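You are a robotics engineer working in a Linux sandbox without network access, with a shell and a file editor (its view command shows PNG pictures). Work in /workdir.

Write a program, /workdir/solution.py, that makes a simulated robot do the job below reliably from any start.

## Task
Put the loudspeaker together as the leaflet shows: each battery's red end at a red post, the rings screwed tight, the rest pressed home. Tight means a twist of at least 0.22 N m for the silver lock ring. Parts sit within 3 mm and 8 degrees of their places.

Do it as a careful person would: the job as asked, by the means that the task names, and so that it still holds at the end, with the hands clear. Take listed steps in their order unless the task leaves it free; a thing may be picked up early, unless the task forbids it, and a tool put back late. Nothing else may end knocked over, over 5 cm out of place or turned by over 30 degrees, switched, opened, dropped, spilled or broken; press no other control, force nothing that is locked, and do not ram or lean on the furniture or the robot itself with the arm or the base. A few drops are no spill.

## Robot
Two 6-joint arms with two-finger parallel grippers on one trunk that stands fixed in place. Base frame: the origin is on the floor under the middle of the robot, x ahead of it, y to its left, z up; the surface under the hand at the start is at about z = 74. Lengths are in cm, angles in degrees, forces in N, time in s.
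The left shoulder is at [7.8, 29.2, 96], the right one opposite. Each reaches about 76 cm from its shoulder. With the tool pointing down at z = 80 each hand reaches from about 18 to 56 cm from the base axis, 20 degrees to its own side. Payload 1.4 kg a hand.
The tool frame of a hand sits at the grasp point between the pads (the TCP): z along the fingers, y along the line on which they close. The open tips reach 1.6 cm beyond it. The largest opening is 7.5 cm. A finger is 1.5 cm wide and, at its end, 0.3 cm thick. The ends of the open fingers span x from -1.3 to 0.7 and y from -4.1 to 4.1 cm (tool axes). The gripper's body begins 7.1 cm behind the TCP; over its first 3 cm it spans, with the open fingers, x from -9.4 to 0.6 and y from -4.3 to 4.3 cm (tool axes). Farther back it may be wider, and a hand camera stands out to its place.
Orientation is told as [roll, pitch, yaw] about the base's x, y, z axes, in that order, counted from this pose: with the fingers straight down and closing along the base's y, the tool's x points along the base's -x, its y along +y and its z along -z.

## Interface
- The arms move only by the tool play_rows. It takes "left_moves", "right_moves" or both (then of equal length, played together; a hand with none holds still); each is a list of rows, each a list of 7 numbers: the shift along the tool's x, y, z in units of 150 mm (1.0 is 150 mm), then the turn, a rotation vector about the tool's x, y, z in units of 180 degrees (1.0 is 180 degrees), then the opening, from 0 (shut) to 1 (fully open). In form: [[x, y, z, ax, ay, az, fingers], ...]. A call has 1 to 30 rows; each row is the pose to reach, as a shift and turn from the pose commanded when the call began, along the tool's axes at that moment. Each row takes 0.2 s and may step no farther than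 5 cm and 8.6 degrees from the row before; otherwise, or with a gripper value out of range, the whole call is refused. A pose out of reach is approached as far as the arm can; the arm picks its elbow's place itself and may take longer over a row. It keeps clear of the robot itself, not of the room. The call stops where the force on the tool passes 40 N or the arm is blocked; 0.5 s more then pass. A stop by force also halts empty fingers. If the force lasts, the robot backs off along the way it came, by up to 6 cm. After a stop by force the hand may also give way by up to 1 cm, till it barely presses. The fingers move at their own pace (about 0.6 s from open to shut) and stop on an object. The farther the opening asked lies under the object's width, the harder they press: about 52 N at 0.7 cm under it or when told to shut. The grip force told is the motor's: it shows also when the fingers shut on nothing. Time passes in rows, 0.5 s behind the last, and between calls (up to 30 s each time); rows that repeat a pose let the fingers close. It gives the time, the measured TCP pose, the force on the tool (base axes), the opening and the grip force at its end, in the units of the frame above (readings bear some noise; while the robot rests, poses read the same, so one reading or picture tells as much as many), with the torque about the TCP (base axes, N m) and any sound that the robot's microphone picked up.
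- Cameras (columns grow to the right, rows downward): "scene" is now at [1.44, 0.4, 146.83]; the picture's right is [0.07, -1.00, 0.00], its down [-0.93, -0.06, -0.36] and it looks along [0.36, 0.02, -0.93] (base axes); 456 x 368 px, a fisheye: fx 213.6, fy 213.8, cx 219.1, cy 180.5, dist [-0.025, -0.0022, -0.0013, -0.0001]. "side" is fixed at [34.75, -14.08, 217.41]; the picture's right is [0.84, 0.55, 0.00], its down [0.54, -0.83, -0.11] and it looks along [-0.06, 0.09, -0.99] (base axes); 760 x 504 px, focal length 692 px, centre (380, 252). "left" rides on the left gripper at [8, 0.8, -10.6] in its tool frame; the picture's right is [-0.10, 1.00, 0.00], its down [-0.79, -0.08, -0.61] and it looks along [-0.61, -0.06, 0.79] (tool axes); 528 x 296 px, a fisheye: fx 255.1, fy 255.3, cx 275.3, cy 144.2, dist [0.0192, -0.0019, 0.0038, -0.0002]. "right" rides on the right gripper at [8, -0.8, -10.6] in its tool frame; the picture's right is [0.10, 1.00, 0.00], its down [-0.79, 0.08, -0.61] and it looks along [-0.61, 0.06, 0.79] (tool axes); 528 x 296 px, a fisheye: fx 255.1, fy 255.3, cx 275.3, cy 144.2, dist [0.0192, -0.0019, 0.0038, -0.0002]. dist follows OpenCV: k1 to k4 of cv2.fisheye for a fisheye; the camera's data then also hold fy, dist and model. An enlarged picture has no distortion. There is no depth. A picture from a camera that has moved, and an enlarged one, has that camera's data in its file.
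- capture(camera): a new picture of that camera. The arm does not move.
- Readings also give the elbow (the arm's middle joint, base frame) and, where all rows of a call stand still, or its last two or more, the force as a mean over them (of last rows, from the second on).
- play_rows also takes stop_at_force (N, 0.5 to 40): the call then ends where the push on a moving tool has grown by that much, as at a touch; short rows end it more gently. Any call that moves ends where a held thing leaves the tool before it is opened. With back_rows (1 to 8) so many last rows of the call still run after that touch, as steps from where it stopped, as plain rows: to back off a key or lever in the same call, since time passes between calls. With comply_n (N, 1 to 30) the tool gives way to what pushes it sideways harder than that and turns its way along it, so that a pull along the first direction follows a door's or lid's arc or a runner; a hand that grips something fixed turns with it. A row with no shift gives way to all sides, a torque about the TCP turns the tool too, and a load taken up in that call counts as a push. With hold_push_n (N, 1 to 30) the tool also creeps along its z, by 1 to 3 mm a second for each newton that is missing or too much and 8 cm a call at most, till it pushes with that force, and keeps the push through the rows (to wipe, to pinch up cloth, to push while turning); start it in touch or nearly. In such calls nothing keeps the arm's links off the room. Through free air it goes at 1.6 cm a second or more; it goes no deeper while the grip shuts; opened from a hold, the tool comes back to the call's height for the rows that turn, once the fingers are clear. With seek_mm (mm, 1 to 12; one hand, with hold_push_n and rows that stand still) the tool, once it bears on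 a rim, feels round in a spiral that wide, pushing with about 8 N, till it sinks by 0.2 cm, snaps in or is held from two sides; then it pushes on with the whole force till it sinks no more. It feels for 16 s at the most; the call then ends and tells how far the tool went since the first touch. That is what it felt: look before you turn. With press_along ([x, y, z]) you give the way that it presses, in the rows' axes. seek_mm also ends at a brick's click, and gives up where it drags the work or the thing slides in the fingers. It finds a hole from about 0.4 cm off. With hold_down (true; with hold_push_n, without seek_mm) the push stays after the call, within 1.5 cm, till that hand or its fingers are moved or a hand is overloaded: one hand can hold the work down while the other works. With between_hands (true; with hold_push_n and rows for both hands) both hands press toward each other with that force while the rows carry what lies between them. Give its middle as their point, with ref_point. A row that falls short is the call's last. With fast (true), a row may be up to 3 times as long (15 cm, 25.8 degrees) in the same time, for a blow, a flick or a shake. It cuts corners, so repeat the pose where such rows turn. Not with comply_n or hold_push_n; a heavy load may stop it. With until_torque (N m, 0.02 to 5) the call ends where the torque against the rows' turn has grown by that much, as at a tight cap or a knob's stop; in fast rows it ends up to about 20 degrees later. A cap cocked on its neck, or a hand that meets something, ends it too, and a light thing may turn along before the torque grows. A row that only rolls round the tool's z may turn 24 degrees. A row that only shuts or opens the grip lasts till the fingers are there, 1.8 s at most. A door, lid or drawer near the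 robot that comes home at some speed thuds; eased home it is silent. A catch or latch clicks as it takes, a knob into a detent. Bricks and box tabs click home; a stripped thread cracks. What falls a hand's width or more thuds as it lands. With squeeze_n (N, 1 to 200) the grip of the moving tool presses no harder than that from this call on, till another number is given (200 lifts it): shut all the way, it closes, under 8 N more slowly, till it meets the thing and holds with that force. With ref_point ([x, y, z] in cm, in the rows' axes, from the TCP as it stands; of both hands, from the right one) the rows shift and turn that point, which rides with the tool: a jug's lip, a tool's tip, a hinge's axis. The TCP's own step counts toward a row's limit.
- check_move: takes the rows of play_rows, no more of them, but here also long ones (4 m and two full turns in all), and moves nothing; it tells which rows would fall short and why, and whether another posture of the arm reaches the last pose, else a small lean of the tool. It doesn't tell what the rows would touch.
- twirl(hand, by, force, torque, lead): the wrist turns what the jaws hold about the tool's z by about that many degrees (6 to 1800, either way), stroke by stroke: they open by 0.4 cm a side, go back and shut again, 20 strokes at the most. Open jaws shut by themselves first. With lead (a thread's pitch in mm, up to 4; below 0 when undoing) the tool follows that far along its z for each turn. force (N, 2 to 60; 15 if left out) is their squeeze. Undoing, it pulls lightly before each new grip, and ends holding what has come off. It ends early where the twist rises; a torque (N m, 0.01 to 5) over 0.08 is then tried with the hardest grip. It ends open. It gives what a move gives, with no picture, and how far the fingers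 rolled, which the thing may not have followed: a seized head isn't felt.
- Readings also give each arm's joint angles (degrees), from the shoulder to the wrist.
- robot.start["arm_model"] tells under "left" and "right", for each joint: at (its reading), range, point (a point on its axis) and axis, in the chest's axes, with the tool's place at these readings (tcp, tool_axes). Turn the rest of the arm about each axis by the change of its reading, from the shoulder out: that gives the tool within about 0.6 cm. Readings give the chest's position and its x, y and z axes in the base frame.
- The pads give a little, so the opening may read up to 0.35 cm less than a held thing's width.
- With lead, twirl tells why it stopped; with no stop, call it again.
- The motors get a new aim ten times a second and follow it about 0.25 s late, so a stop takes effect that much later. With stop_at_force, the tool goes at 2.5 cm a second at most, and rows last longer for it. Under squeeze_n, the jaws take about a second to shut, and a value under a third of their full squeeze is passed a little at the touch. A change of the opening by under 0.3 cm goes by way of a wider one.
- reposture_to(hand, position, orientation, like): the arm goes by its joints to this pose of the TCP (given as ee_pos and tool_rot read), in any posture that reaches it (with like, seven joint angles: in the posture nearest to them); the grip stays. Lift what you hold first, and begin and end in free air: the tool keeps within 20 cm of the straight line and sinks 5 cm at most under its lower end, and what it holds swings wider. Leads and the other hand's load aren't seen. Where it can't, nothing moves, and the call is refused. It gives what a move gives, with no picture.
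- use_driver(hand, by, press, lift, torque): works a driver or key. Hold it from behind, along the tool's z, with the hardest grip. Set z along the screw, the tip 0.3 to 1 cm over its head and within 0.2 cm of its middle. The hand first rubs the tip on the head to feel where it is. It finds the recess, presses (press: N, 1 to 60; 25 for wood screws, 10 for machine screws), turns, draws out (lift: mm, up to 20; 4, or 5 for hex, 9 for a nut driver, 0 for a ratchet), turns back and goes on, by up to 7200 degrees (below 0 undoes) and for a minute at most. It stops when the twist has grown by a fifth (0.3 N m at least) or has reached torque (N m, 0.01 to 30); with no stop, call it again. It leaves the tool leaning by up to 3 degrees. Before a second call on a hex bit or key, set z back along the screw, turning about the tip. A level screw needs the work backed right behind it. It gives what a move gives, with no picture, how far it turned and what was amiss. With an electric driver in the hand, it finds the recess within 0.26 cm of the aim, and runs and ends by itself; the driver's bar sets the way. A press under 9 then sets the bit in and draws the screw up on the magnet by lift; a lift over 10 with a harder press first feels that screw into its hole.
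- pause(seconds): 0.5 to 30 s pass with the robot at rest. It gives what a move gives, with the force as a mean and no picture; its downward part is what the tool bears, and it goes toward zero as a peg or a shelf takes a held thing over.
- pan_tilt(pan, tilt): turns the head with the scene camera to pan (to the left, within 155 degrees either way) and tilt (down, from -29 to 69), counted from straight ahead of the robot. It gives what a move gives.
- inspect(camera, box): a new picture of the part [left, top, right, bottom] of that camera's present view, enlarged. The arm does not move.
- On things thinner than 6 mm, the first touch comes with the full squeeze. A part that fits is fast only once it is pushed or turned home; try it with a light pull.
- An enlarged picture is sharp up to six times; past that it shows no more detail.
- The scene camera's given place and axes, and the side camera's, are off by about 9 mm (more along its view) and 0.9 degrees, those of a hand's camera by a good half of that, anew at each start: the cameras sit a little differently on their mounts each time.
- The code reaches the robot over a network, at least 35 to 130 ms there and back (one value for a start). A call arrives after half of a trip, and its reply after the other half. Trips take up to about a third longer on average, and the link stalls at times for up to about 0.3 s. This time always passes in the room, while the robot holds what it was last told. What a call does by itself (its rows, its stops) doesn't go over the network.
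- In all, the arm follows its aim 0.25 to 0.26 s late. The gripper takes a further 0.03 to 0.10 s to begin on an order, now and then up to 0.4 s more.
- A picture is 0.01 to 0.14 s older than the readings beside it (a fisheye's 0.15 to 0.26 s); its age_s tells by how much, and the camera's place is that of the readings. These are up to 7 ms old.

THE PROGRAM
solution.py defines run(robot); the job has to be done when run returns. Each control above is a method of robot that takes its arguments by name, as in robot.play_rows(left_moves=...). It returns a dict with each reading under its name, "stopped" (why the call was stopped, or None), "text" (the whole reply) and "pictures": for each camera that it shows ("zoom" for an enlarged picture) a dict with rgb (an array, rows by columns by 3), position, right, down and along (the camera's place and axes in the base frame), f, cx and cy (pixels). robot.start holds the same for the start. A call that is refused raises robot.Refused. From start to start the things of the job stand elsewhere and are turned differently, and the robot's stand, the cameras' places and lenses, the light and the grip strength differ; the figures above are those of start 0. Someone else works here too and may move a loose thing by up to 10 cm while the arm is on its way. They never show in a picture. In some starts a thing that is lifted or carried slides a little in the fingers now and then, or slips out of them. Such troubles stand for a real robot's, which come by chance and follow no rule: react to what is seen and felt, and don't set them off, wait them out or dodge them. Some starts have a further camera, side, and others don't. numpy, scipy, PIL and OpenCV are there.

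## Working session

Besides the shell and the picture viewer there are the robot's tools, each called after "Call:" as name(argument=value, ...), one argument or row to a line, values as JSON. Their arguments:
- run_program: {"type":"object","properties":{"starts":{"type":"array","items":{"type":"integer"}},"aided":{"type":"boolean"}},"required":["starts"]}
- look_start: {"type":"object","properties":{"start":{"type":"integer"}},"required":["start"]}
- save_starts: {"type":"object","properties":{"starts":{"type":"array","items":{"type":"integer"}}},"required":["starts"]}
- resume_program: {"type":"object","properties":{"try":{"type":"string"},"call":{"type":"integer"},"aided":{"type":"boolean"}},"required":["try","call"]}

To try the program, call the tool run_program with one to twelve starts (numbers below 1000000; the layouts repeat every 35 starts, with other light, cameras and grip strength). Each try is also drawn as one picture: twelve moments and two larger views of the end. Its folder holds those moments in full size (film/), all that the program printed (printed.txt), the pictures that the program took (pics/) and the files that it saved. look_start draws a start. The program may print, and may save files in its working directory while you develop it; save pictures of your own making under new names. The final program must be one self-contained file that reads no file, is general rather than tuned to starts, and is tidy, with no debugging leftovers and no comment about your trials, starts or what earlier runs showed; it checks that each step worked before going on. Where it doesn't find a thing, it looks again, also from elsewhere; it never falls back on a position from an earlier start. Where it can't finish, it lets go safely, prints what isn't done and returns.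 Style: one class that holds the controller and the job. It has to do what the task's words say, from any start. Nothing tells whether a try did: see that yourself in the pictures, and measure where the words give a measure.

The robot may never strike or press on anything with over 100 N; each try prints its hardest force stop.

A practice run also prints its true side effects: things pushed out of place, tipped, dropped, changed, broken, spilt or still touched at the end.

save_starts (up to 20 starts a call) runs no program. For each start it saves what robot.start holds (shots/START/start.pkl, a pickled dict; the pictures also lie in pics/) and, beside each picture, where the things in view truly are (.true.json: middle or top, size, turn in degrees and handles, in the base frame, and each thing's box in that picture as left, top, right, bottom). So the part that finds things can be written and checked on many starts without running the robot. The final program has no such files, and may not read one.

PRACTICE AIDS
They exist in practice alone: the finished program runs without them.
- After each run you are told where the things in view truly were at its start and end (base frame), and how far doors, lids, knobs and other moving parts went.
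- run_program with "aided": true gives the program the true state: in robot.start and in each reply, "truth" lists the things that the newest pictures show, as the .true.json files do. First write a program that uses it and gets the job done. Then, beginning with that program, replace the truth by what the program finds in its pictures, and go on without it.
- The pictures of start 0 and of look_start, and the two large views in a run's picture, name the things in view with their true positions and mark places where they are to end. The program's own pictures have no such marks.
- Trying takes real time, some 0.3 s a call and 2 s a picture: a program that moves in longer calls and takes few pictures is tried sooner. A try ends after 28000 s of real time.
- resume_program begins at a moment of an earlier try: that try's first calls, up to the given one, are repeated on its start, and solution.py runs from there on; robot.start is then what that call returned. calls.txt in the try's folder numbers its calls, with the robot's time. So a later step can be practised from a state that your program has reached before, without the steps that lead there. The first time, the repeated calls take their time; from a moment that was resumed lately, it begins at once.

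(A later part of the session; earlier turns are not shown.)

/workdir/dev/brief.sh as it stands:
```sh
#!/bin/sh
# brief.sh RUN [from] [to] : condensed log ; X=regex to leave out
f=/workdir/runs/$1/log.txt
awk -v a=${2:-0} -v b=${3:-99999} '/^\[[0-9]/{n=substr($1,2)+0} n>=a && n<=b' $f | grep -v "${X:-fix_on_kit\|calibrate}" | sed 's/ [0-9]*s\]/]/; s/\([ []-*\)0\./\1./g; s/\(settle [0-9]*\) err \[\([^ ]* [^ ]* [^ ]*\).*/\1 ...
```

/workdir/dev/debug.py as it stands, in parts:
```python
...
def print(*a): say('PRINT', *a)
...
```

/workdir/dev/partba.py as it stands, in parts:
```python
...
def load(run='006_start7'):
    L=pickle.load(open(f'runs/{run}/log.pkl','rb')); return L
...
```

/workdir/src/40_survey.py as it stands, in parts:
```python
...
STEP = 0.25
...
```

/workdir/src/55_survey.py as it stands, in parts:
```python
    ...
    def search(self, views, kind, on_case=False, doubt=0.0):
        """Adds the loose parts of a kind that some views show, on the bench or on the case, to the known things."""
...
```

View /workdir/runs/016_start15/film.png

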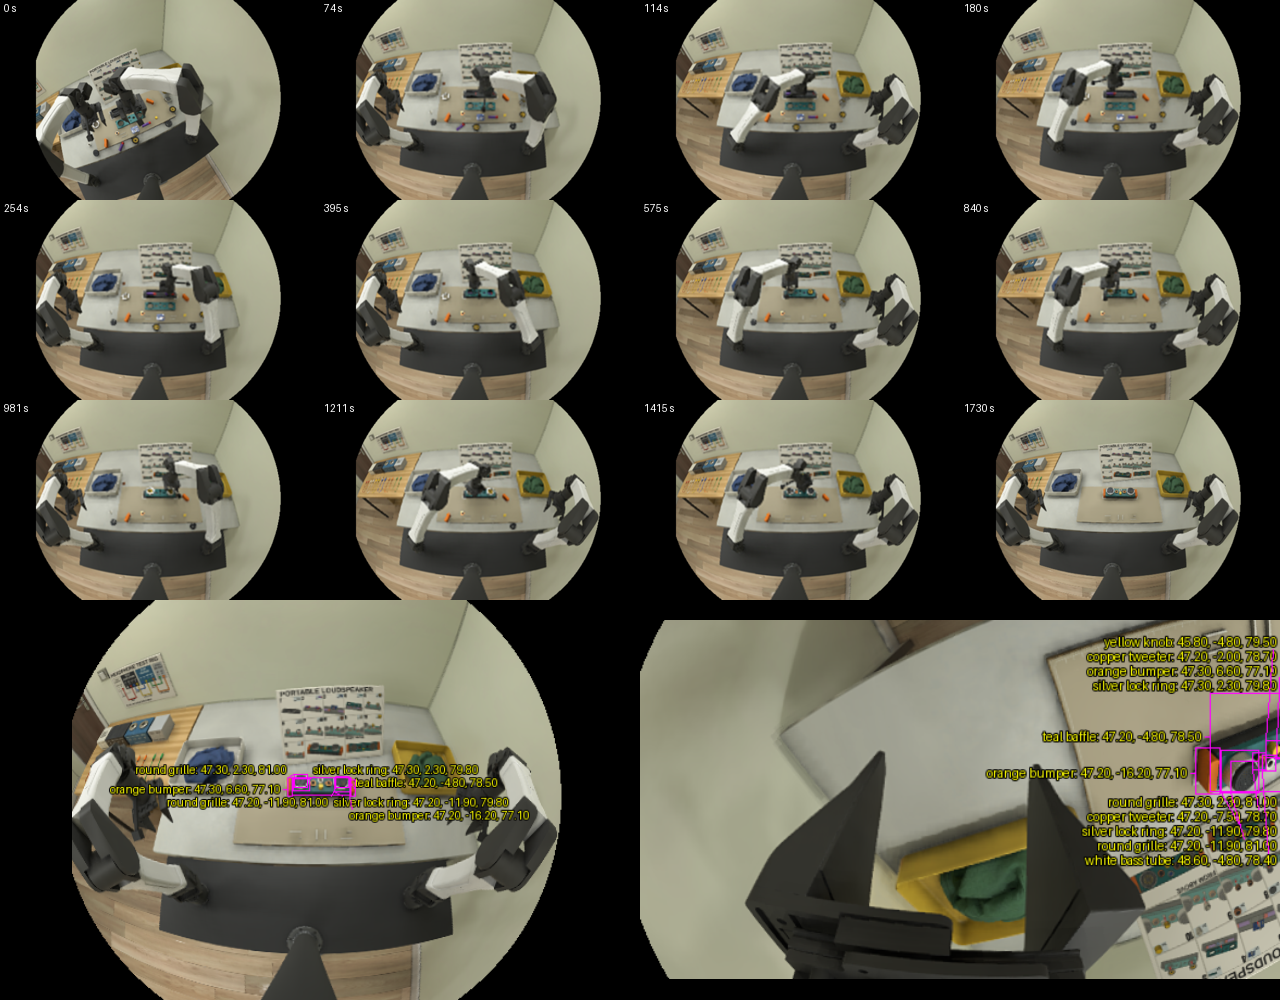

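```bash
cd /workdir
for s in 15 10 7; do echo == $s; grep -h "turn_ring\|screw_plan\|measure_seated.*ring" runs/016_start$s/log.txt | sed 's/ [0-9]*s\]/]/; s/turn_ring squeeze//; s/twist//; s/T \[[^ ]* [^ ]* /z /; s/\] tilt/ t/' | cut -c1-110 | paste -sd'|' | cut -c1-2600; done
```

```text
== 15
[350] measure_seated #119 sup 0.64 m 0.63/10 ring [0.08 0.34 0.31] snapped False z 0.35 t 0 yaw -37.0|[350] screw_plan left 3.6 n 21 lean 18 roll 0 yaw 15 .. lean 18 roll 0 yaw -85|[350] screw_plan right 4.6 n 21 lean 18 roll 0 yaw 90 .. lean 18 roll 0 yaw -10|[362]  6.0  0.07 z 0.25 t 0 yaw -137.0|[369]  6.0  0.06 z 0.25 t 0 yaw 123.0|[376]  6.0  0.01 z 0.15 t 0 yaw 23.0|[383]  6.0  0.04 z 0.15 t 0 yaw -78.0|[390]  6.0  0.06 z 0.05 t 0 yaw -178.0|[397]  6.0  0.11 z 0.05 t 0 yaw 82.0|[404]  6.0  0.06 z -0.05 t 0 yaw -19.0|[411]  6.0  0.13 z -0.05 t 0 yaw -44.0|[418]  6.0  0.10 z -0.05 t 0 yaw -47.0|[425]  6.0  0.11 z -0.05 t 0 yaw -47.0|[432]  7.5  0.15 z -0.05 t 0 yaw -48.0|[439]  9.4  0.13 z -0.05 t 0 yaw -49.0|[446]  11.7  0.30 z -0.05 t 0 yaw -50.0|[453]  14.6  0.39 z -0.05 t 0 yaw -51.0|[460]  14.6  0.39 z -0.05 t 0 yaw -52.0|[463] measure_seated #123 sup 0.69 m 0.68/10 ring [0.12 0.01 0.55] snapped True z -0.05 t 0 yaw -52.0|[494] measure_seated #134 sup 0.62 m 0.61/10 ring [0.06 0.32 0.34] snapped False z 0.35 t 0 yaw 45.0|[494] screw_plan left 6.5 n 17 lean 36 roll 0 yaw -5 .. lean 36 roll 0 yaw -85|[494] screw_plan right 3.6 n 21 lean 12 roll 0 yaw 110 .. lean 12 roll 0 yaw 10|[505]  6.0  0.08 z 0.25 t 0 yaw -54.0|[512]  6.0  0.05 z 0.25 t 0 yaw -154.0|[519]  6.0  0.07 z 0.15 t 0 yaw 107.0|[526]  6.0  0.05 z 0.15 t 0 yaw 8.0|[533]  6.0  0.07 z 0.05 t 0 yaw -92.0|[540]  6.0  0.02 z 0.05 t 0 yaw 169.0|[547]  6.0  0.07 z -0.05 t 0 yaw 70.0|[554]  6.0  0.16 z -0.05 t 0 yaw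 37.0|[561]  6.0  0.18 z -0.05 t 0 yaw 35.0|[568]  7.5  0.23 z -0.05 t 0 yaw 34.0|[575]  9.4  0.30 z -0.05 t 0 yaw 33.0|[582]  9.4  0.30 z -0.05 t 0 yaw 31.0|[585] measure_seated #138 sup 0.65 m 0.65/10 ring [0.06 0.02 0.83] snapped True z -0.05 t 0 yaw 31.0
== 10
[336] measure_seated #114 sup 0.60 m 0.59/10 ring [0.05 0.32 0.34] snapped False z 0.35 t 0 yaw -150.0|[336] screw_plan left 3.6 n 21 lean 18 roll 0 yaw 25 .. lean 18 roll 0 yaw -75|[336] screw_plan right 6.2 n 19 lean 36 roll 0 yaw 85 .. lean 36 roll 0 yaw -5|[348]  6.0  0.14 z 0.25 t 0 yaw 111.0|[355]  6.0  0.15 z 0.25 t 0 yaw 12.0|[363]  6.0  0.17 z 0.15 t 0 yaw -88.0|[371]  7.5  0.10 z 0.15 t 0 yaw 172.0|[379]  7.5  0.15 z 0.05 t 0 yaw 73.0|[386]  7.5  0.10 z 0.05 t 0 yaw -26.0|[393]  7.5  0.17 z -0.05 t 0 yaw -126.0|[401]  7.5  0.23 z -0.05 t 0 yaw -160.0|[408]  9.4  0.26 z -0.05 t 0 yaw -162.0|[415]  11.7  0.45 z -0.05 t 0 yaw -163.0|[423]  11.7  0.36 z -0.05 t 0 yaw -164.0|[426] measure_seated #118 sup 0.56 m 0.55/10 ring [0.1 -0.12 0.65] snapped True z -0.05 t 0 yaw -164.0|[467] measure_seated #131 sup 0.58 m 0.57/10 ring [0.06 0.18 0.31] snapped False z 0.35 t 0 yaw 6.0|[467] screw_plan left 6.0 n 20 lean 36 roll 0 yaw 10 .. lean 36 roll 0 yaw -85|[467] screw_plan right 3.7 n 21 lean 18 roll 0 yaw 75 .. lean 18 roll 0 yaw -25|[478]  6.0  0.08 z 0.25 t 0 yaw -93.0|[485]  6.0  0.13 z 0.25 t 0 yaw 168.0|[492]  6.0  0.07 z 0.15 t 0 yaw 68.0|[499]  6.0  0.11 z 0.15 t 0 yaw -31.0|[506]  6.0  0.09 z 0.05 t 0 yaw -131.0|[513]  6.0  0.07 z 0.05 t 0 yaw 129.0|[520]  6.0  0.09 z -0.05 t 0 yaw 28.0|[527]  6.0  0.16 z -0.05 t 0 yaw -2.0|[534]  6.0  0.23 z -0.05 t 0 yaw -4.0|[541]  7.5  0.24 z -0.05 t 0 yaw -5.0|[548]  9.4  0.35 z -0.05 t 0 yaw -6.0|[555]  9.4  0.31 z -0.05 t 0 yaw -6.0|[558] measure_seated #135 sup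 0.59 m 0.59/10 ring [0.07 -0.11 1.28] snapped True z -0.05 t 0 yaw -6.0
== 7
[765] measure_seated #259 sup 0.68 m 0.66/10 ring [0.1 0.37 0.16] snapped False z 0.35 t 0 yaw -120.0|[765] screw_plan left 3.6 n 21 lean 12 roll 0 yaw 55 .. lean 12 roll 0 yaw -45|[765] screw_plan right 4.8 n 21 lean 18 roll 0 yaw 95 .. lean 18 roll 0 yaw -5|[776]  6.0  0.08 z 0.25 t 0 yaw 141.0|[783]  6.0  0.09 z 0.25 t 0 yaw 41.0|[790]  6.0  0.05 z 0.15 t 0 yaw -58.0|[797]  6.0  0.12 z 0.15 t 0 yaw -158.0|[804]  6.0  0.04 z 0.05 t 0 yaw 102.0|[811]  6.0  0.09 z 0.05 t 0 yaw 3.0|[818]  6.0  0.07 z -0.05 t 0 yaw -96.0|[825]  6.0  0.20 z -0.05 t 0 yaw -130.0|[832]  6.0  0.20 z -0.05 t 0 yaw -131.0|[839]  7.5  0.21 z -0.05 t 0 yaw -132.0|[846]  9.4  0.05 z -0.05 t 0 yaw -133.0|[854]  11.7  0.36 z -0.05 t 0 yaw -135.0|[861]  11.7  0.37 z -0.05 t 0 yaw -135.0|[864] measure_seated #263 sup 0.63 m 0.62/10 ring [0. 0.04 0.47] snapped True z -0.05 t 0 yaw -135.0|[902] measure_seated #274 sup 0.67 m 0.66/10 ring [0.07 0.34 0.24] snapped False z 0.35 t 0 yaw -165.0|[902] screw_plan left 4.6 n 21 lean 12 roll 0 yaw -0 .. lean 12 roll 0 yaw -100|[902] screw_plan right 3.6 n 21 lean 12 roll 0 yaw 120 .. lean 12 roll 0 yaw 20|[913]  6.0  0.13 z 0.25 t 0 yaw 96.0|[920]  6.0  0.04 z 0.25 t 0 yaw -3.0|[927]  6.0  0.08 z 0.15 t 0 yaw -103.0|[934]  6.0  0.10 z 0.15 t 0 yaw 158.0|[941]  6.0  0.08 z 0.05 t 0 yaw 59.0|[948]  6.0  0.13 z 0.05 t 0 yaw -40.0|[955]  6.0  0.10 z -0.05 t 0 yaw -140.0|[962]  6.0  0.24 z -0.05 t 0 yaw -175.0|[969]  6.0  0.22 z -0.05 t 0 yaw -176.0|[976]  7.5  0.24 z -0.05 t 0 yaw -177.0|[980] turn_ring X
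```

```bash
cd /workdir && X="calibrate" W=135 dev/brief.sh 016_start7 150 235 | sed 's/fix_on_kit/kit/; s/ m \.[0-9]*\// \//'
```

```text
[150] bear 4N h .65 off [-.11 -.14] F [-1. -. 7.]
[152] kit #51 sup .90 /1 right jump [.01 .02 -.02 -.21 . .03]
[152] observe #52 sup .80 /1 OFF [-.01 -.18 .64 -.46 -.1 .02] T [. .09 .5] tilt 3 yaw -90.0
[155] kit #53 sup .89 /1 right jump [.03 -.04 -.07 -.17 -.15 -.11]
[156] measure_seated #54 sup .81 /4 battery [.1 .63 .9] snapped False T [. .09 .5] tilt 3 yaw -90.0
[156] press_plan left 2.2 lean 10 roll 0 yaw -100
[156] press_plan right .3 lean 20 roll 0 yaw 80
[158] kit #55 sup .84 /1 right jump [-.14 .11 .14 .11 .28 .25]
[160] settle 1 -.04 .08 .17
[162] bear 0N h .63 off [-.05 .03] F [-4. -3. 2.]
[163] bear 2N h .39 off [-.06 -.06] F [1. 2. 6.]
[164] bear 2N h .39 off [-.11 .02] F [-2. -2. 5.]
[165] bear 4N h .35 off [-.09 -.13] F [-7. -6. 7.]
[166]  !! heard: snap
[166] bear 7N h .15 off [-.16 -.04] F [2. 2. 10.]
[169] kit #56 sup .85 /1 right jump [.09 -.15 -.17 -.08 .03 -.19]
[170] measure_seated #57 sup .87 /4 battery [.2 .25 .55] snapped True T [. .09 -.] tilt 1 yaw -89.0
[170] ===== STEP 1 battery real 637 cpu 88
[170] choose right cost 11.8 w 1.8 final from [-17.8 13.6 1.] tilt 91 pick lean -5 roll -0 yaw -29 place lean -6 roll 0 yaw 90 cpu 1
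[173] fix_on_thing #58 sup .83 /11 battery change [.26 -.01 -.32 -21.72 1.32 -2.44] tilt 90 T [.26 -.12 -.37] tilt 0 yaw 151.0
[175] fix_on_thing #59 sup .73 /8 battery change [.15 .03 .05 -.01 .14 -.11] tilt 90 T [.27 -.13 -.37] tilt 0 yaw 151.0
[177] settle 0 -.07 .03 .07
[180] fix_in_hand #60 sup .76 /1 battery w 1.68 change [-.08 -.02 .04 .04 -.31 .09]
[180] pick right cost 11.1 w 1.8 final from [-18. 13.7 1.3] tilt 90 pick lean -0 roll 2 yaw -28 place lean -0 roll 0 yaw 90
[183] kit #61 sup .86 /1 right jump [.03 .2 .01 .25 -.41 -.19]
[183] observe #62 sup .84 /1 OFF [-.27 .18 2.78 -.01 -.07 .04] T [-.2 .34 2.7] tilt 1 yaw -90.0
[188] settle 5 -.03 -.07 -.13
[189] kit #63 sup .85 /1 right jump [.06 -.14 -.07 -.02 -.03 .09]
[189] observe #64 sup .87 /1 OFF [.3 .01 2.11 -.2 -2.02 .16] T [.3 .24 2.] tilt 3 yaw -90.0
[195] settle 6 .05 .03 -.01
[196] kit #65 sup .85 /1 right jump [.06 -.07 .02 -.03 .14 -.14]
[196] observe #66 sup .88 /1 OFF [.37 .19 2.32 .24 -2.12 -.04] T [.4 .34 2.2] tilt 3 yaw -90.0
[199] settle 3 -.01 -.05 -.01
[200] kit #67 sup .84 /1 right jump [.02 .04 .01 -.04 -.01 .02]
[200] observe #68 sup .88 /1 OFF [.28 .21 2.3 .35 -1.82 -.38] T [.3 .44 2.2] tilt 3 yaw -90.0
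[202] bear 0N h 1.51 off [.14 -.09] F [-5. -4. 2.]
[203] bear 2N h 1.52 off [.04 .03] F [3. 4. 6.]
[205] kit #69 sup .84 /1 right jump [.02 .03 .03 .1 .01 .04]
[205] observe #70 sup .90 /1 OFF [.08 .04 1.55 -.29 -.18 .21] T [.1 .24 1.4] tilt 2 yaw -90.0
[211] settle 5 .06 .01 .02
[212] kit #71 sup .85 /1 right jump [-.06 .03 -. -.09 .03 .02]
[212] observe #72 sup .86 /1 OFF [.28 .24 2.35 .23 -.64 .02] T [.3 .44 2.2] tilt 2 yaw -90.0
[214] bear 0N h 1.49 off [.1 .05] F [6. 6. 2.]
[215] bear 2N h 1.49 off [.06 .07] F [2. 2. 6.]
[217] kit #73 sup .83 /1 right jump [-. .03 -.01 .06 . .02]
[217] observe #74 sup .92 /1 OFF [.07 .07 1.54 -.09 -.15 .12] T [.1 .24 1.4] tilt 1 yaw -90.0
[222] settle 4 -.02 -.05 -.04
[223] kit #75 sup .84 /1 right jump [.02 -.11 -.02 -.04 .04 -.04]
[223] observe #76 sup .86 /1 OFF [.37 .05 2.27 -.2 -1.15 .01] T [.4 .24 2.2] tilt 2 yaw -90.0
[227] settle 4 -.04 -.02 -.05
[228] kit #77 sup .84 /1 right jump [.04 .02 -.01 -.01 .02 -.04]
[228] observe #78 sup .87 /1 OFF [.38 .21 2.27 .21 -.88 .36] T [.4 .44 2.2] tilt 2 yaw -90.0
[230] bear 0N h 1.46 off [.12 -.07] F [-. -. 2.]
[231] bear 2N h 1.47 off [.11 -.06] F [2. 2. 7.]
[233] kit #79 sup .84 /1 right jump [-.1 .12 .02 .04 -.05 .09]
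[233] observe #80 sup .91 /1 OFF [.16 .04 1.55 -.3 -.22 .25] T [.2 .24 1.4] tilt 2 yaw -90.0
```

```bash
cd /workdir && ls runs/016_start7/pics | head -8; ls runs/016_start7/pics | wc -l; cat tile.py; python3 tile.py v.png 3 520 runs/016_start7/f059.jpg runs/016_start7/f060.jpg runs/016_start7/f069.jpg
```

```text
000_left.json
000_left.png
000_right.json
000_right.png
000_scene.json
000_scene.png
000_side.json
000_side.png
470
import sys,cv2,numpy as np
def tile(files,out,cols=2,w=None):
    ims=[cv2.imread(f) if isinstance(f,str) else f for f in files]
    if w: ims=[cv2.resize(i,(w,int(i.shape[0]*w/i.shape[1])),interpolation=cv2.INTER_AREA if i.shape[1]>w else cv2.INTER_CUBIC) for i in ims]
    H=max(i.shape[0] for i in ims);W=max(i.shape[1] for i in ims)
    rows=(len(ims)+cols-1)//cols
    o=np.zeros((rows*H,cols*W,3),np.uint8)
    for k,i in enumerate(ims):
        o[k//cols*H:k//cols*H+i.shape[0],k%cols*W:k%cols*W+i.shape[1]]=i
        if isinstance(files[k],str): cv2.putText(o,files[k].split('/')[-1][:-4],(k%cols*W+3,k//cols*H+12),0,0.4,(0,255,255),1)
    cv2.imwrite(out,o)
if __name__=='__main__':
    tile(sys.argv[4:],sys.argv[1],int(sys.argv[2]),int(sys.argv[3]) or None)
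```

View /workdir/v.png

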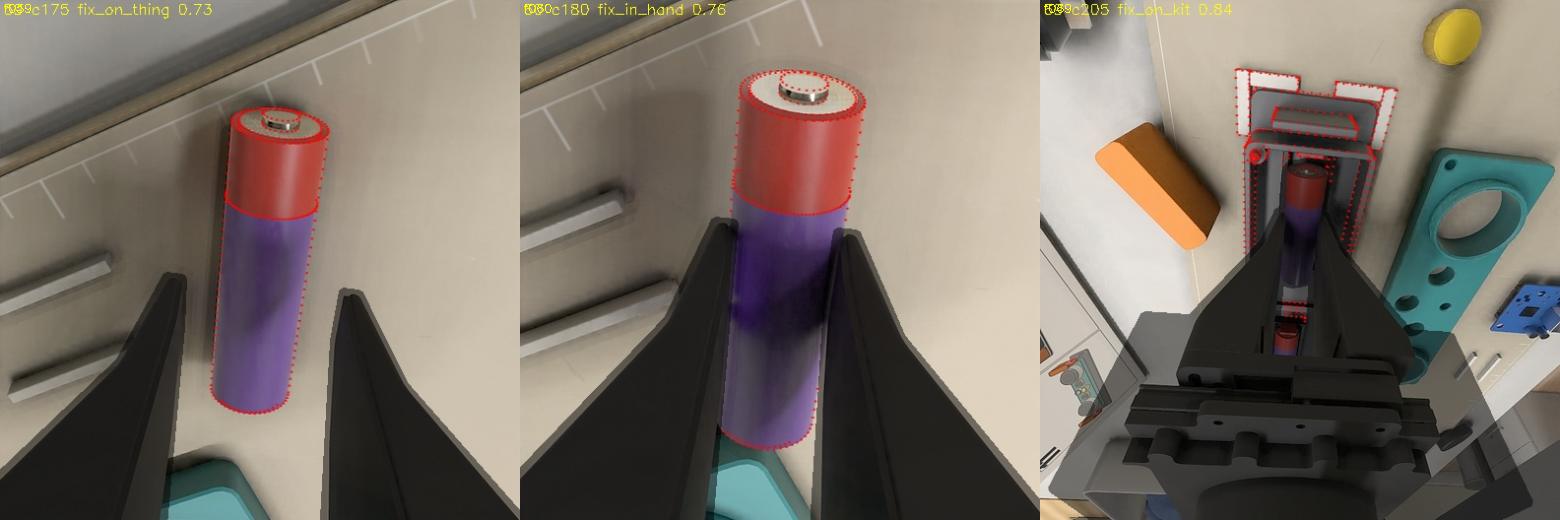

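```bash
cd /workdir && cat > dev/bias.py <<'EOF'
import re,sys,glob,numpy as np
np.set_printoptions(precision=2,suppress=True)
rows={}
for d in sorted(sum([glob.glob(f'runs/{p}_*') for p in sys.argv[1:]],[])):
    cur=None
    for l in open(d+'/log.txt'):
        if ' STEP ' in l: kind=l.split()[5]
        m=re.search(r'\] pick (\w+) cost \S+ w (\S+) final.*place (.*)',l)
        if m: cur=dict(run=d.split('start')[-1],c=l.split()[0][1:],arm=m[1][0],w=m[2],att=m[3],e=[],n=0,settle=0,res=''); rows.setdefault(kind,[]).append(cur)
        if not cur: continue
        m=re.search(r'observe.*OFF \[(.*?)\] T \[(.*?)\]',l)
        if m: cur['e'].append(np.array(m[1].split()[:3],float)-np.array(m[2].split(),float))
        m=re.search(r'\] settle (\d)',l)
        if m: cur['settle']+=int(m[1])
        if 'measure_seated' in l or 'PRINT' in l or ' STEP ' in l: cur['res']='ok' if 'measure' in l else 'FAIL'; cur['n']=int(l.split()[0][1:])-int(cur['c']); cur=None
for k,R in rows.items():
    print(k)
    for r in R:
        if r['e']: print('  ',r['run'],r['c'],r['arm'],r['w'],r['att'].replace('lean ','').replace(' roll','').replace(' yaw',''),'| est-true',np.median(r['e'],0),'obs',len(r['e']),'strokes',r['settle'],'calls',r['n'],r['res'])
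EOF
python3 dev/bias.py 016; grep -h '"size"' -A4 -m3 shots/7/pics/000_scene.true.json | head -0; python3 - <<'EOF'
import json
for t in json.load(open('/workdir/shots/7/pics/000_side.true.json'))['things']: print(t['name'],t['size'],end='; ')
EOF
```

```text
battery
   10 41 l 1.8 0 10 -90 | est-true [-0.02  0.14  0.18] obs 6 strokes 12 calls 35 ok
   10 101 r 1.8 -6 -0 -90 | est-true [-0.02  0.14  0.27] obs 3 strokes 4 calls 20 ok
   15 40 l 1.8 -11 20 -90 | est-true [-0.03  0.07  0.16] obs 7 strokes 24 calls 52 ok
   15 121 r 1.8 12 0 90 | est-true [ 0.08 -0.18  0.11] obs 7 strokes 12 calls 36 ok
   7 41 r 1.8 18 0 90 | est-true [ 0.01 -0.23  0.14] obs 20 strokes 59 calls 115 ok
   7 180 r 1.8 -0 0 90 | est-true [-0.03 -0.21  0.11] obs 20 strokes 49 calls 101 FAIL
   7 311 r 1.8 6 0 90 | est-true [-0.04 -0.22  0.06] obs 17 strokes 43 calls 91 FAIL
   7 433 r 1.8 12 0 90 | est-true [-0.05 -0.2   0.09] obs 20 strokes 45 calls 98 ok
board
   10 149 l 0.59 18 0 -45 | est-true [-0.02 -0.03  0.05] obs 4 strokes 12 calls 29 ok
   15 183 r 0.59 -0 0 -15 | est-true [ 0.04 -0.01 -0.02] obs 3 strokes 6 calls 20 ok
   7 556 r 0.59 -0 0 -15 | est-true [-0.07  0.    0.  ] obs 7 strokes 24 calls 47 ok
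baffle
   10 193 l 4.73 27 0 0 | est-true [ 0.15  0.08 -0.09] obs 3 strokes 4 calls 21 ok
   15 212 r 4.73 9 0 -0 | est-true [0.03 0.07 0.08] obs 5 strokes 14 calls 32 ok
   7 613 r 4.73 9 0 0 | est-true [-0.13 -0.01  0.01] obs 3 strokes 12 calls 26 ok
woofer
   10 224 l 4.7 18 0 0 | est-true [-0.14  0.01  0.13] obs 5 strokes 11 calls 25 ok
   10 278 r 4.7 18 0 10 | est-true [-0.21  0.01  0.18] obs 3 strokes 5 calls 17 ok
   15 263 r 4.7 18 0 20 | est-true [-0.08 -0.07  0.05] obs 3 strokes 5 calls 16 ok
   15 288 r 4.7 -0 0 -0 | est-true [-0.06 -0.07  0.17] obs 3 strokes 6 calls 21 ok
   7 649 l 4.7 -0 0 0 | est-true [-0.12  0.    0.11] obs 3 strokes 5 calls 20 ok
   7 706 l 4.7 -12 0 -150 | est-true [0.01 0.01 0.11] obs 5 strokes 18 calls 32 ok
ring
   10 311 l 5.6 18 0 0 | est-true [-0.01  0.04 -0.01] obs 5 strokes 6 calls 25 ok
   10 440 r 5.6 18 0 10 | est-true [ 0.   -0.02 -0.04] obs 4 strokes 11 calls 27 ok
   15 331 l 5.6 18 0 -0 | est-true [ 0.   -0.04 -0.04] obs 4 strokes 4 calls 19 ok
   15 474 r 5.6 24 0 -0 | est-true [ 0.02 -0.03 -0.04] obs 3 strokes 4 calls 20 ok
   7 749 l 5.6 12 0 0 | est-true [-0.01 -0.01 -0.01] obs 3 strokes 1 calls 16 ok
   7 882 r 5.6 12 0 0 | est-true [ 0.03 -0.1  -0.1 ] obs 3 strokes 6 calls 20 ok
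grille
   10 571 l 4.7 -6 0 -130 | est-true [-0.    0.1  -0.06] obs 2 strokes 6 calls 18 ok
   10 602 r 4.7 -24 0 -80 | est-true [-0.05  0.32  0.26] obs 6 strokes 10 calls 36 ok
   15 596 l 4.7 -6 0 -140 | est-true [-0.02  0.    0.01] obs 7 strokes 24 calls 52 ok
   15 662 r 4.7 -24 0 110 | est-true [-0.02 -0.02 -0.04] obs 4 strokes 15 calls 28 ok
tweeter
   10 651 r 2.3 30 0 70 | est-true [ 0.01  0.15 -0.08] obs 4 strokes 9 calls 25 ok
   10 722 l 2.3 36 0 -80 | est-true [ 0.04 -0.16 -0.01] obs 21 strokes 55 calls 108 FAIL
   10 865 l 2.3 36 0 -80 | est-true [ 0.02 -0.12  0.01] obs 4 strokes 18 calls 38 ok
   15 699 r 2.3 12 0 90 | est-true [-0.01 -0.01 -0.02] obs 5 strokes 12 calls 30 ok
   15 758 l 2.3 36 0 -80 | est-true [ 0.02 -0.03 -0.01] obs 3 strokes 7 calls 24 ok
tube
   10 922 l 2.0 24 0 -30 | est-true [ 0.06  0.04 -0.04] obs 2 strokes 6 calls 19 ok
   15 795 l 2.0 24 0 -30 | est-true [ 0.01 -0.03  0.03] obs 4 strokes 12 calls 26 ok
knob
   10 952 r 1.76 24 0 10 | est-true [ 0.11  0.08 -0.06] obs 4 strokes 10 calls 25 ok
   15 832 r 1.76 12 0 -0 | est-true [-0.04 -0.02 -0.06] obs 2 strokes 5 calls 16 ok
bumper
   10 990 l 5.8 24 0 -90 | est-true [ 0.03 -0.13 -0.08] obs 17 strokes 44 calls 94 FAIL
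   10 1118 l 5.8 24 0 -90 | est-true [-0.01 -0.1  -0.03] obs 18 strokes 55 calls 105 FAIL
   10 1257 l 5.8 -0 0 90 | est-true [-0.02  0.12 -0.08] obs 16 strokes 54 calls 109 FAIL
   10 1420 r 1.6 42 0 0 | est-true [0.02 0.04 0.01] obs 5 strokes 15 calls 29 ok
   10 1559 r 5.8 -36 0 -90 | est-true [-0.08  0.05  0.05] obs 18 strokes 53 calls 108 FAIL
   10 1695 r 5.8 -0 0 -90 | est-true [-0.01 -0.04 -0.12] obs 15 strokes 37 calls 85 FAIL
   10 1816 r 5.8 -0 0 -90 | est-true [-0.07 -0.09 -0.02] obs 16 strokes 40 calls 89 FAIL
   10 1936 r 5.8 -0 0 -90 | est-true [-0.06 -0.12 -0.15] obs 14 strokes 17 calls 65 FAIL
   10 2034 r 5.8 -0 0 -90 | est-true [-0.04 -0.12 -0.14] obs 18 strokes 50 calls 101 FAIL
   10 2169 r 5.8 -0 0 -90 | est-true [-0.05 -0.14 -0.14] obs 15 strokes 41 calls 90 FAIL
   10 2291 r 5.8 -0 0 -90 | est-true [-0.04 -0.11 -0.14] obs 17 strokes 39 calls 89 FAIL
   10 2413 r 5.8 -0 0 -90 | est-true [-0.03 -0.11 -0.11] obs 19 strokes 58 calls 112 FAIL
   15 861 l 5.8 24 0 -90 | est-true [-0.06 -0.08 -0.07] obs 4 strokes 9 calls 32 ok
   15 904 r 5.8 6 0 -90 | est-true [-0.05 -0.08 -0.08] obs 10 strokes 37 calls 70 ok
blue circuit board [5.0, 4.4, 4.0]; woofer [4.7, 4.7, 2.6]; woofer [4.7, 4.7, 2.6]; purple battery [6.5, 1.8, 1.8]; purple battery [6.5, 1.8, 1.8]; teal baffle [21.0, 6.0, 2.0]; silver lock ring [5.6, 5.6, 1.9]; round grille [4.7, 4.7, 1.0]; copper tweeter [2.3, 2.3, 1.9]; orange bumper [1.6, 5.8, 3.2]; silver lock ring [5.6, 5.6, 1.9]; round grille [4.7, 4.7, 1.0]; copper tweeter [2.3, 2.3, 1.9]; orange bumper [1.6, 5.8, 3.2]; white bass tube [2.0, 2.0, 2.2]; yellow knob [1.8, 1.8, 1.5]; 
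```

```bash
cd /workdir && X="calibrate\|fix_on_kit" W=125 dev/brief.sh 016_start10 990 1050 | sed 's/ m \.[0-9]*\// \//'; echo; X="calibrate\|fix_on_kit\|settle" W=125 dev/brief.sh 016_start15 861 893 | sed 's/ m \.[0-9]*\// \//'
```

```text
[990] fix_in_hand #263 sup .95 /1 bumper w 5.73 change [-.06 -.01 .01 .41 .09 .35]
[990] pick left cost 6.1 w 5.8 final from [-8.2 29.2 1.5] tilt 0 pick lean 24 roll 0 yaw 60 place lean 24 roll 0 yaw -90
[993] observe #265 sup .94 /1 OFF [-.44 .21 3.47 .32 .98 .58] T [-.4 .3 3.6] tilt 0 yaw -89.0
[996] settle 3 -.03 -.02 -.16
[997] observe #267 sup .91 /1 OFF [.27 -.18 3.15 -.72 -1.14 .12] T [.2 -.1 3.2] tilt 2 yaw -89.0
[1003] settle 6 -.28 .04 -.41
[1004] observe #269 sup .89 /1 OFF [-.01 .05 2.82 -.41 -1.76 .19] T [. .2 2.9] tilt 3 yaw -89.0
[1010] settle 6 -.73 .21 -.76
[1011] observe #271 sup .92 /1 OFF [-.56 .14 2.49 -1.07 -3.41 .18] T [-.6 .3 2.6] tilt 4 yaw -89.0
[1013] bear 0N h 2.34 off [-.48 .11] F [-10. 3. 2.]
[1014] bear 2N h 2.35 off [-.47 .11] F [-10. 2. 4.]
[1016] observe #273 sup .95 /1 OFF [-.43 .07 2.41 .08 .36 .16] T [-.5 .2 2.5] tilt 0 yaw -89.0
[1020] settle 3 -.08 -.01 -.26
[1021] observe #275 sup .92 /1 OFF [.22 -.15 3.04 -.18 -.96 .05] T [.2 . 3.1] tilt 2 yaw -89.0
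[1023] bear 0N h 2.43 off [-.19 .08] F [-4. 1. 3.]
[1024] bear 2N h 2.40 off [-.24 -.01] F [-8. 2. 5.]
[1026] observe #277 sup .95 /1 OFF [-.23 -.03 2.38 .12 -.15 .06] T [-.2 .1 2.5] tilt 1 yaw -89.0
[1030] settle 2 .03 .02 .12
[1031] observe #279 sup .90 /1 OFF [.41 -.19 3.45 -.23 -1.9 .01] T [.3 . 3.5] tilt 3 yaw -89.0
[1031] settle 0 .07 -.06 .25
[1032] observe #281 sup .91 /1 OFF [.35 -.15 3.39 -.13 -1.86 .02] T [.3 . 3.5] tilt 3 yaw -89.0
[1038] settle 6 -.73 .31 -.66
[1039] observe #283 sup .90 /1 OFF [-.24 .12 2.68 -.15 -2.77 .09] T [-.4 .3 2.6] tilt 3 yaw -89.0
[1041] bear 0N h 2.53 off [-.31 .25] F [-10. 2. 2.]
[1042] bear 2N h 2.54 off [-.38 .14] F [-8. 3. 5.]
[1044] observe #285 sup .95 /1 OFF [-.4 .09 2.41 .47 .21 .08] T [-.4 .2 2.5] tilt 0 yaw -89.0

[861] fix_in_hand #224 sup .98 /1 bumper w 5.66 change [-.07 . .07 .02 .29 .01]
[861] pick left cost 7.0 w 5.8 final from [-19. 21.7 1.6] tilt 0 pick lean 24 roll -0 yaw -110 place lean 24 roll 0 yaw -90
[863] observe #226 sup .98 /1 OFF [.07 .33 3.63 -.07 -.01 .59] T [.1 .4 3.7] tilt 0 yaw 91.0
[867] observe #228 sup .98 /1 OFF [.29 -.18 3.35 -1.28 -.35 -.15] T [.3 -.1 3.4] tilt 1 yaw 90.0
[869] bear 0N h 3.12 off [.17 -.25] F [1. 1. 2.]
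[870] bear 2N h 3.13 off [.14 -.2] F [3. 1. 7.]
[872] observe #230 sup .98 /1 OFF [.21 -.18 3.11 -1.01 -.1 .25] T [.3 -.1 3.2] tilt 1 yaw 90.0
[880] observe #232 sup .98 /1 OFF [.2 -.11 3.22 -.49 .22 .05] T [.3 -. 3.3] tilt 1 yaw 90.0
[882] bear 0N h 1.63 off [-.01 -.07] F [6. -2. -2.]
[883] bear 0N h 1.32 off [.02 -.1] F [5. -2. 1.]
[884] bear 0N h 1.07 off [.04 -.08] F [-3. 2. -.]
[885] bear 0N h 1.06 off [.03 -.07] F [-. 1. 2.]
[886] bear 2N h .46 off [-.02 -.03] F [1. . 3.]
[887] bear 2N h -.00 off [-.07 -.04] F [1. . 4.]
[888]  !! heard: snap
[888] bear 2N h -.10 off [-. -.05] F [-1. 2. 6.]
[893] measure_seated #234 sup .93 /4 bumper [.1 -.02 .62] snapped True T [.1 -. .] tilt 0 yaw 90.0
[893] ===== STEP 15 bumper real 3911 cpu 287
[893] choose right cost 5.3 w 5.8 final from [-3.1 -18.6 1.6] tilt 1 pick lean 7 roll 0 yaw -54 place lean 6 roll 0 yaw -90 c
```

```bash
cd /workdir && j() { awk -v a=$2 -v b=$3 '$1>=a && $1<=b' runs/$1/joints.txt | sed 's/  */ /g; s/\[ /[/g; s/ \]/]/g; s/\([ []-*\)0\./\1./g; s/from \[[^]]*\]//' | cut -c1-170; }; awk '$1==994' runs/016_start10/joints.txt | cut -c1-80; j 016_start10 992 1014; echo; j 016_start15 864 882
```

```text
994 l stroke 3 from [-16.97  50.99 -25.81 -32.7  -25.69 -68.1 ] first [ 0.04 -3.
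992 l drive 38  first [.45 -2.01 -1.29 2.16 -.49 -.67] aim [-13.07 26.45 -48.7 26.93 -44.34 -132.07] got [-12.92 24.9 -48.03 26.82 -44.86 -131.91] F [-2. 1. 2.]
994 l stroke 3  first [.04 -3.11 -.15 1.34 -1.81 -2.24] aim [.04 1.73 -.15 -1.81 .33 -.1] got [.02 -.11 .97 -2.43 -.39 -.11] F [1. . 3.]
995 l stroke 3  first [.04 .08 -.15 -1.79 -1.41 -2.44] aim [.04 .08 -.15 .49 .79 -.3] got [-.04 -.11 .93 -.86 -.02 -.39] F [5. -1. 1.]
996 l stroke 3  first [.04 -3.51 -.15 -1.34 -1.26 -.24] aim [.04 1.15 -.15 .94 1.01 -.24] got [.11 -.25 .1 -.32 -.09 -.] F [1. . 2.]
998 l stroke 3  first [.04 .06 -.15 -.98 -1.01 -.24] aim [.04 .06 -.15 1.38 1.27 -.24] got [.01 -.1 .09 -.01 .1 -.] F [5. -2. 1.]
999 l stroke 3  first [.04 .06 -.15 -.89 -.95 -.24] aim [.04 .06 -.15 1.43 1.27 -.24] got [-.04 -.02 .69 . .28 .] F [4. -. -.]
1000 l stroke 3  first [.04 -3.57 -.15 -1.39 .3 -.24] aim [.04 1.09 -.15 .89 .3 -.24] got [-.02 -.7 .51 -.29 -.01 .] F [1. -1. 2.]
1001 l stroke 3  first [.04 .11 -.15 -1.71 .3 -.24] aim [.04 .11 -.15 .57 .3 -.24] got [-.07 -.05 .72 -.61 .01 .1] F [6. -1. .]
1002 l stroke 3  first [.04 -3.35 -.15 -1.8 -1.03 -.24] aim [.04 1.29 -.15 .47 1.2 -.24] got [-.02 -.35 .89 -1.08 .29 .] F [-4. 2. 1.]
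1003 l stroke 3  first [.04 -3.41 -.15 -1.29 -1.28 -.24] aim [.04 1.22 -.15 .99 .86 -.24] got [-. .01 . -.21 -.2 -.] F [-. 2. 2.]
1005 l stroke 3  first [.04 -3.55 -.15 -1.25 -1.24 -.24] aim [.04 1.07 -.15 1.03 .9 -.24] got [.01 -.9 1.07 -.63 -.2 -.01] F [. -1. 2.]
1006 l stroke 3  first [.04 .13 -.15 -1.32 -1.04 -.24] aim [.04 .13 -.15 .96 1.14 -.24] got [.03 -.08 1.36 -.65 .01 .01] F [2. . -2.]
1007 l stroke 3  first [.04 -3.61 -.15 -1.89 .34 -.24] aim [.04 .98 -.15 .39 .34 -.24] got [-.04 -.84 .86 -.92 -.12 -.] F [2. 1. 2.]
1008 l stroke 3  first [.04 -3.14 -.15 -1.94 -.94 -.24] aim [.04 1.44 -.15 .33 1.31 -.24] got [-. -.39 1.6 -1.4 .3 -.] F [-2. 1. 1.]
1009 l stroke 3  first [.04 -3.46 -.15 -1.86 -1.2 -.24] aim [.04 1.09 -.15 .41 .94 -.24] got [-.01 -.79 .86 -1.15 .1 .01] F [. . 3.]
1010 l stroke 3  first [.04 -3.04 -.15 -1.54 -1.4 -.24] aim [.04 1.5 -.15 .73 .75 -.24] got [-.02 .02 .66 -.45 -.17 -.01] F [-7. 1. 1.]
1012 l drive 4  first [.04 1.92 -.15 .82 .24 -.24] aim [.04 2.29 -.15 .82 .24 -.24] got [-. .02 .08 -.08 -.01 .] F [1. -. 4.]
1013 l bear 3  first [.12 4.87 -5.55 5.07 .18 -.49] aim [.19 7.48 -10.88 9.23 .11 -.74] got [.02 4.87 -9.16 8.31 -.02 -.1] F [-10. 3. 2.]
1014 l bear 3  first [.16 3.02 -1.51 .65 .68 -.58] aim [.16 3.43 -1.31 .37 1.22 -.52] got [.01 .09 -.04 -.03 . .09] F [-10. 2. 4.]

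864 l stroke 3  first [-.03 -3.1 -.03 -2.8 -2.64 -2.16] aim [-.03 1.76 -.03 -.53 -.5 -.01] got [.1 .89 -.14 -.84 -.7 -.31] F [-6. 4. 1.]
865 l stroke 3  first [-.03 -3.71 -.03 -.14 -2.4 -2.45] aim [-.03 .88 -.03 -.14 -.25 -.31] got [.02 -.02 .02 .23 -.49 -.8] F [-2. 2. 1.]
866 l stroke 3  first [-.03 -3.77 -.03 -2.27 -.17 -1.34] aim [-.03 .82 -.03 .01 -.17 1.17] got [-.02 -.34 .02 -.42 -. .7] F [-4. 1. 1.]
868 l drive 4  first [-.03 1.75 -.03 -.12 -.17 -.02] aim [-.03 2.76 -.03 -.12 -.17 -.02] got [-.07 .32 -.01 .03 .01 .] F [-5. 2. 5.]
869 l bear 3  first [-.3 1.38 .5 -.44 .58 .35] aim [-.63 .33 1.01 -.72 1.33 .74] got [-.1 -.11 .11 -.18 .2 .4] F [1. 1. 2.]
870 l bear 3  first [-.52 1.14 1.12 .02 1.32 .05] aim [-.51 1.85 1.34 .59 1.5 -.24] got [-.09 .01 .04 .04 .3 -.01] F [3. 1. 7.]
873 l drive 4  first [-.46 -1.55 -1.09 1.27 .68 -.59] aim [-.6 -1.74 -1.46 2.12 1.11 -.67] got [-.02 .01 -1.66 2.43 .49 -.29] F [-1. 1. -3.]
874 l stroke 3  first [-.08 -3.24 .06 -3.11 -1.85 -.02] aim [-.08 1.67 .06 -.84 .3 -.02] got [.04 .84 -.05 -1.22 -.09 -.] F [-4. 1. .]
875 l stroke 3  first [-.08 -3.81 .06 -1.79 -1.93 -.02] aim [-.08 .81 .06 .7 .21 -.02] got [.07 .01 -.01 .19 -.21 -.] F [-1. 1. 1.]
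876 l stroke 3  first [-.08 -3.87 .06 -1.71 -1.88 -.02] aim [-.08 .74 .06 .7 .26 -.02] got [.02 -.63 .41 -.47 -.09 .] F [-2. . 1.]
877 l stroke 3  first [-.08 -3.44 .06 -1.23 -1.89 -.02] aim [-.08 1.28 .06 1.23 .25 -.02] got [-.13 .06 .03 .1 -.11 .] F [-2. 1. 2.]
878 l stroke 3  first [-.08 -.12 .06 -1.11 -1.64 -.02] aim [-.08 -.12 .06 1.29 .64 -.02] got [-.01 .15 .11 .43 .1 .01] F [1. -. -.]
879 l stroke 3  first [-.08 -.12 .06 -1.66 -1.56 -.02] aim [-.08 -.12 .06 .62 .68 -.02] got [-.05 -.01 .01 -.09 .32 .] F [2. -1. -.]
881 l drive 4  first [-.08 1.72 .06 .06 -.09 -.02] aim [-.08 2.63 .06 .06 -.09 -.02] got [-. 1.16 -.11 .05 . -.01] F [-4. 2. 2.]
882 l bear 3  first [-.34 -.28 1.69 -1.73 .43 .09] aim [-.6 -2.03 3.2 -3.46 .95 .2] got [-.04 -.22 2.08 -2.71 -.02 .1] F [6. -2. -2.]
```

```bash
cd /workdir && cat > dev/jl.py <<'EOF'
import re,sys,numpy as np
np.set_printoptions(precision=2,suppress=True,linewidth=200)
def load(run):
    R=[]
    for l in open(f'/workdir/runs/{run}/joints.txt'):
        p=l.split(); a=[np.array(x.split(),float) for x in re.findall(r'\[(.*?)\]',l)]
        R.append(dict(c=int(p[0]),arm=p[1],kind=p[2],n=int(p[3]),q=a[0],first=a[1],aim=a[2],got=a[3],F=a[4]))
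    return R
EOF
cat > dev/t.py <<'EOF'
exec(open('dev/jl.py').read())
for run in sys.argv[1:]:
  R=load(run)
  for arm in 'lr':
    S=[r for r in R if r['arm']==arm and r['kind']=='stroke']; groups=[]
    for r in S:
        if groups and np.abs(r['q']-groups[-1][-1]['q']).max()<8: groups[-1].append(r)
        else: groups.append([r])
    for g in groups:
        if len(g)<9: continue
        mv=np.array([r['aim']-r['first'] for r in g]); lag=np.array([r['aim']-r['got'] for r in g]); got=np.array([r['got'] for r in g])
        f=lambda m,v,k: f'{np.mean(v[m[:,k],k]):5.2f}' if m[:,k].any() else '    -'
        print(run[-2:],arm,g[0]['c'],len(g),g[0]['q'].round().astype(int),'lag+',*[f(mv>.1,lag,k) for k in range(6)],'| lag-',*[f(mv<-.1,lag,k) for k in (0,3,4,5)],'| idleJ3',f(np.abs(mv)<.1,got,2))
EOF
python3 dev/t.py 016_start10 016_start15; grep -n reposture runs/016_start10/calls.txt
```

```text
10 l 45 12 [-31  62 -37 -34  -2 -57] lag+     -  1.75     -  0.62     -     - | lag-     - -0.71 -0.45 -0.55 | idleJ3  0.11
10 l 153 12 [-32  61 -41 -38  -6 -10] lag+     -  1.45     -  0.44  0.43     - | lag-     -     -     - -0.58 | idleJ3  0.07
10 l 228 11 [-26  52 -29 -40   6  27] lag+     -  1.13     -  0.65  0.74  0.33 | lag-     -     -     -     - | idleJ3  0.11
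10 l 725 12 [-28  54 -22 -57 -30 -42] lag+     -  2.07     -  1.65  0.73     - | lag-     -     -     - -1.35 | idleJ3  0.78
10 l 745 43 [-28  53 -21 -58 -31 -43] lag+     -  1.85     -  1.75  0.68 -0.05 | lag-     -     -     - -1.36 | idleJ3  0.23
10 l 868 12 [-29  54 -25 -55 -29 -41] lag+     -  1.92     -  1.82  0.66 -0.25 | lag-     -     -     -     - | idleJ3  0.82
10 l 994 15 [-17  51 -26 -33 -26 -68] lag+     -  1.69     -  1.40  0.98  0.05 | lag-     -  0.62     -     - | idleJ3  0.75
10 l 1018 29 [-17  51 -25 -33 -26 -69] lag+     -  1.90     -  1.55  1.07     - | lag-     -     -     -     - | idleJ3  0.70
10 l 1121 43 [-17  49 -21 -37 -26 -68] lag+     -  1.68     -  1.36  1.34  0.06 | lag-     -     -     - -1.09 | idleJ3  0.56
10 l 1204 12 [-17  49 -22 -37 -26 -68] lag+     -  2.16     -  0.75  1.77     - | lag-     -     -     -     - | idleJ3  0.19
10 l 1264 18 [-15  54 -25 -29  -5 108] lag+     -  1.74     -  1.10  1.26     - | lag-     - -0.18     - -0.96 | idleJ3  0.92
10 l 1299 36 [-15  53 -25 -29  -6 107] lag+     -  2.25     -  1.62  1.30  0.24 | lag-     -  0.59     -     - | idleJ3  0.66
10 l 1454 12 [-18  46 -10 -58  -8  10] lag+  0.85  1.65     -  1.47  0.83     - | lag-     -     -     -     - | idleJ3  0.69
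10 r 282 16 [ 26  55 -30 -42  -2 -10] lag+     -  1.44     -  0.44  0.59  0.60 | lag-     -     -     - -0.48 | idleJ3  0.11
10 r 606 10 [ 16  60 -40 -21  16 -94] lag+     -  1.36     -  0.72     -     - | lag-     - -0.60 -0.54 -0.62 | idleJ3  0.05
10 r 655 11 [ 32  59 -36 -47  19  38] lag+     -  1.45     -  0.84     -     - | lag-     -     - -0.54 -0.52 | idleJ3  0.07
10 r 956 10 [ 35  54 -31 -45  -7 -20] lag+     -  1.65     -  0.60     -     - | lag-     -     - -0.58 -0.56 | idleJ3  0.07
10 r 1423 15 [ 48  62 -40 -55 -25 -37] lag+     -  1.20     -  0.65  0.61     - | lag-     -     -     - -0.60 | idleJ3  0.16
10 r 1563 53 [  5  54 -16 -41  37 -92] lag+     -  1.37     -  0.74     -  0.36 | lag-     -  0.05 -0.24 -0.52 | idleJ3  0.07
10 r 1700 37 [  17   55  -31  -24    2 -103] lag+     -  1.25     -  0.79     -  0.32 | lag-     - -0.82 -0.42 -0.79 | idleJ3  0.00
10 r 1821 40 [  17   56  -31  -23    2 -103] lag+     -  1.67     -  0.69     -     - | lag-     - -0.24 -0.48 -0.76 | idleJ3  0.09
10 r 1941 17 [  17   56  -32  -23    2 -103] lag+     -  1.27     -  0.85     -     - | lag-     - -0.85 -0.44 -0.74 | idleJ3  0.12
10 r 2039 50 [  17   56  -32  -23    2 -103] lag+     -  1.65     -  0.95     -  0.46 | lag-     - -0.61 -0.51 -0.69 | idleJ3  0.22
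10 r 2174 41 [  17   56  -31  -23    2 -103] lag+     -  1.77     -  0.74     -     - | lag-     -  0.19 -0.57 -0.56 | idleJ3  0.22
10 r 2296 39 [  17   56  -32  -23    2 -103] lag+     -  1.49     -  0.64     -     - | lag-     -  0.03 -0.44 -0.55 | idleJ3  0.18
10 r 2418 58 [  17   56  -32  -23    3 -103] lag+     -  1.55     -  0.71     -  0.58 | lag-     -  0.40 -0.47 -0.55 | idleJ3  0.22
15 l 44 24 [-42  82 -74  -7  14 -48] lag+     -  1.20     -     -     -     - | lag-     - -0.35 -0.51 -0.68 | idleJ3  0.10
15 l 600 24 [ -40   58  -39  -17    6 -101] lag+     -  1.20     -  0.12     -  0.43 | lag-     - -1.18 -0.55 -0.68 | idleJ3 -0.20
15 l 798 12 [-40  57 -35 -44   5   7] lag+     -  1.00     -  0.08  0.57  0.41 | lag-     -     -     -     - | idleJ3 -0.38
15 l 864 9 [-25  47 -19 -35 -21 -63] lag+     -  1.02     -  0.69  0.36  0.42 | lag-     -     -     -     - | idleJ3  0.04
15 r 124 12 [ 27  44  -8 -44  10  66] lag+     -  1.30     -  0.62     -  0.41 | lag-     - -0.55 -0.52 -0.54 | idleJ3  0.02
15 r 215 14 [ 25  43 -14 -41  -4 -20] lag+     -  0.76     -     -     -  0.53 | lag-     - -0.78 -0.18     - | idleJ3  0.01
15 r 666 15 [ 39  51 -22 -26 -20  73] lag+     -  1.62     -     -  0.46  0.66 | lag-     - -0.33     -     - | idleJ3  0.02
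15 r 702 12 [ 36  54 -32 -33   9  57] lag+     -  1.18     -     -     -  0.61 | lag-     - -0.66 -0.50     - | idleJ3  0.06
15 r 907 37 [  17   38   -2  -39   -7 -104] lag+     -  1.09     -  0.58     -  0.56 | lag-     - -0.42 -0.46 -0.52 | idleJ3  0.02
2:2 4.9 s reposture_to
4:4 10.4 s reposture_to
265:265 475.6 s reposture_to
```

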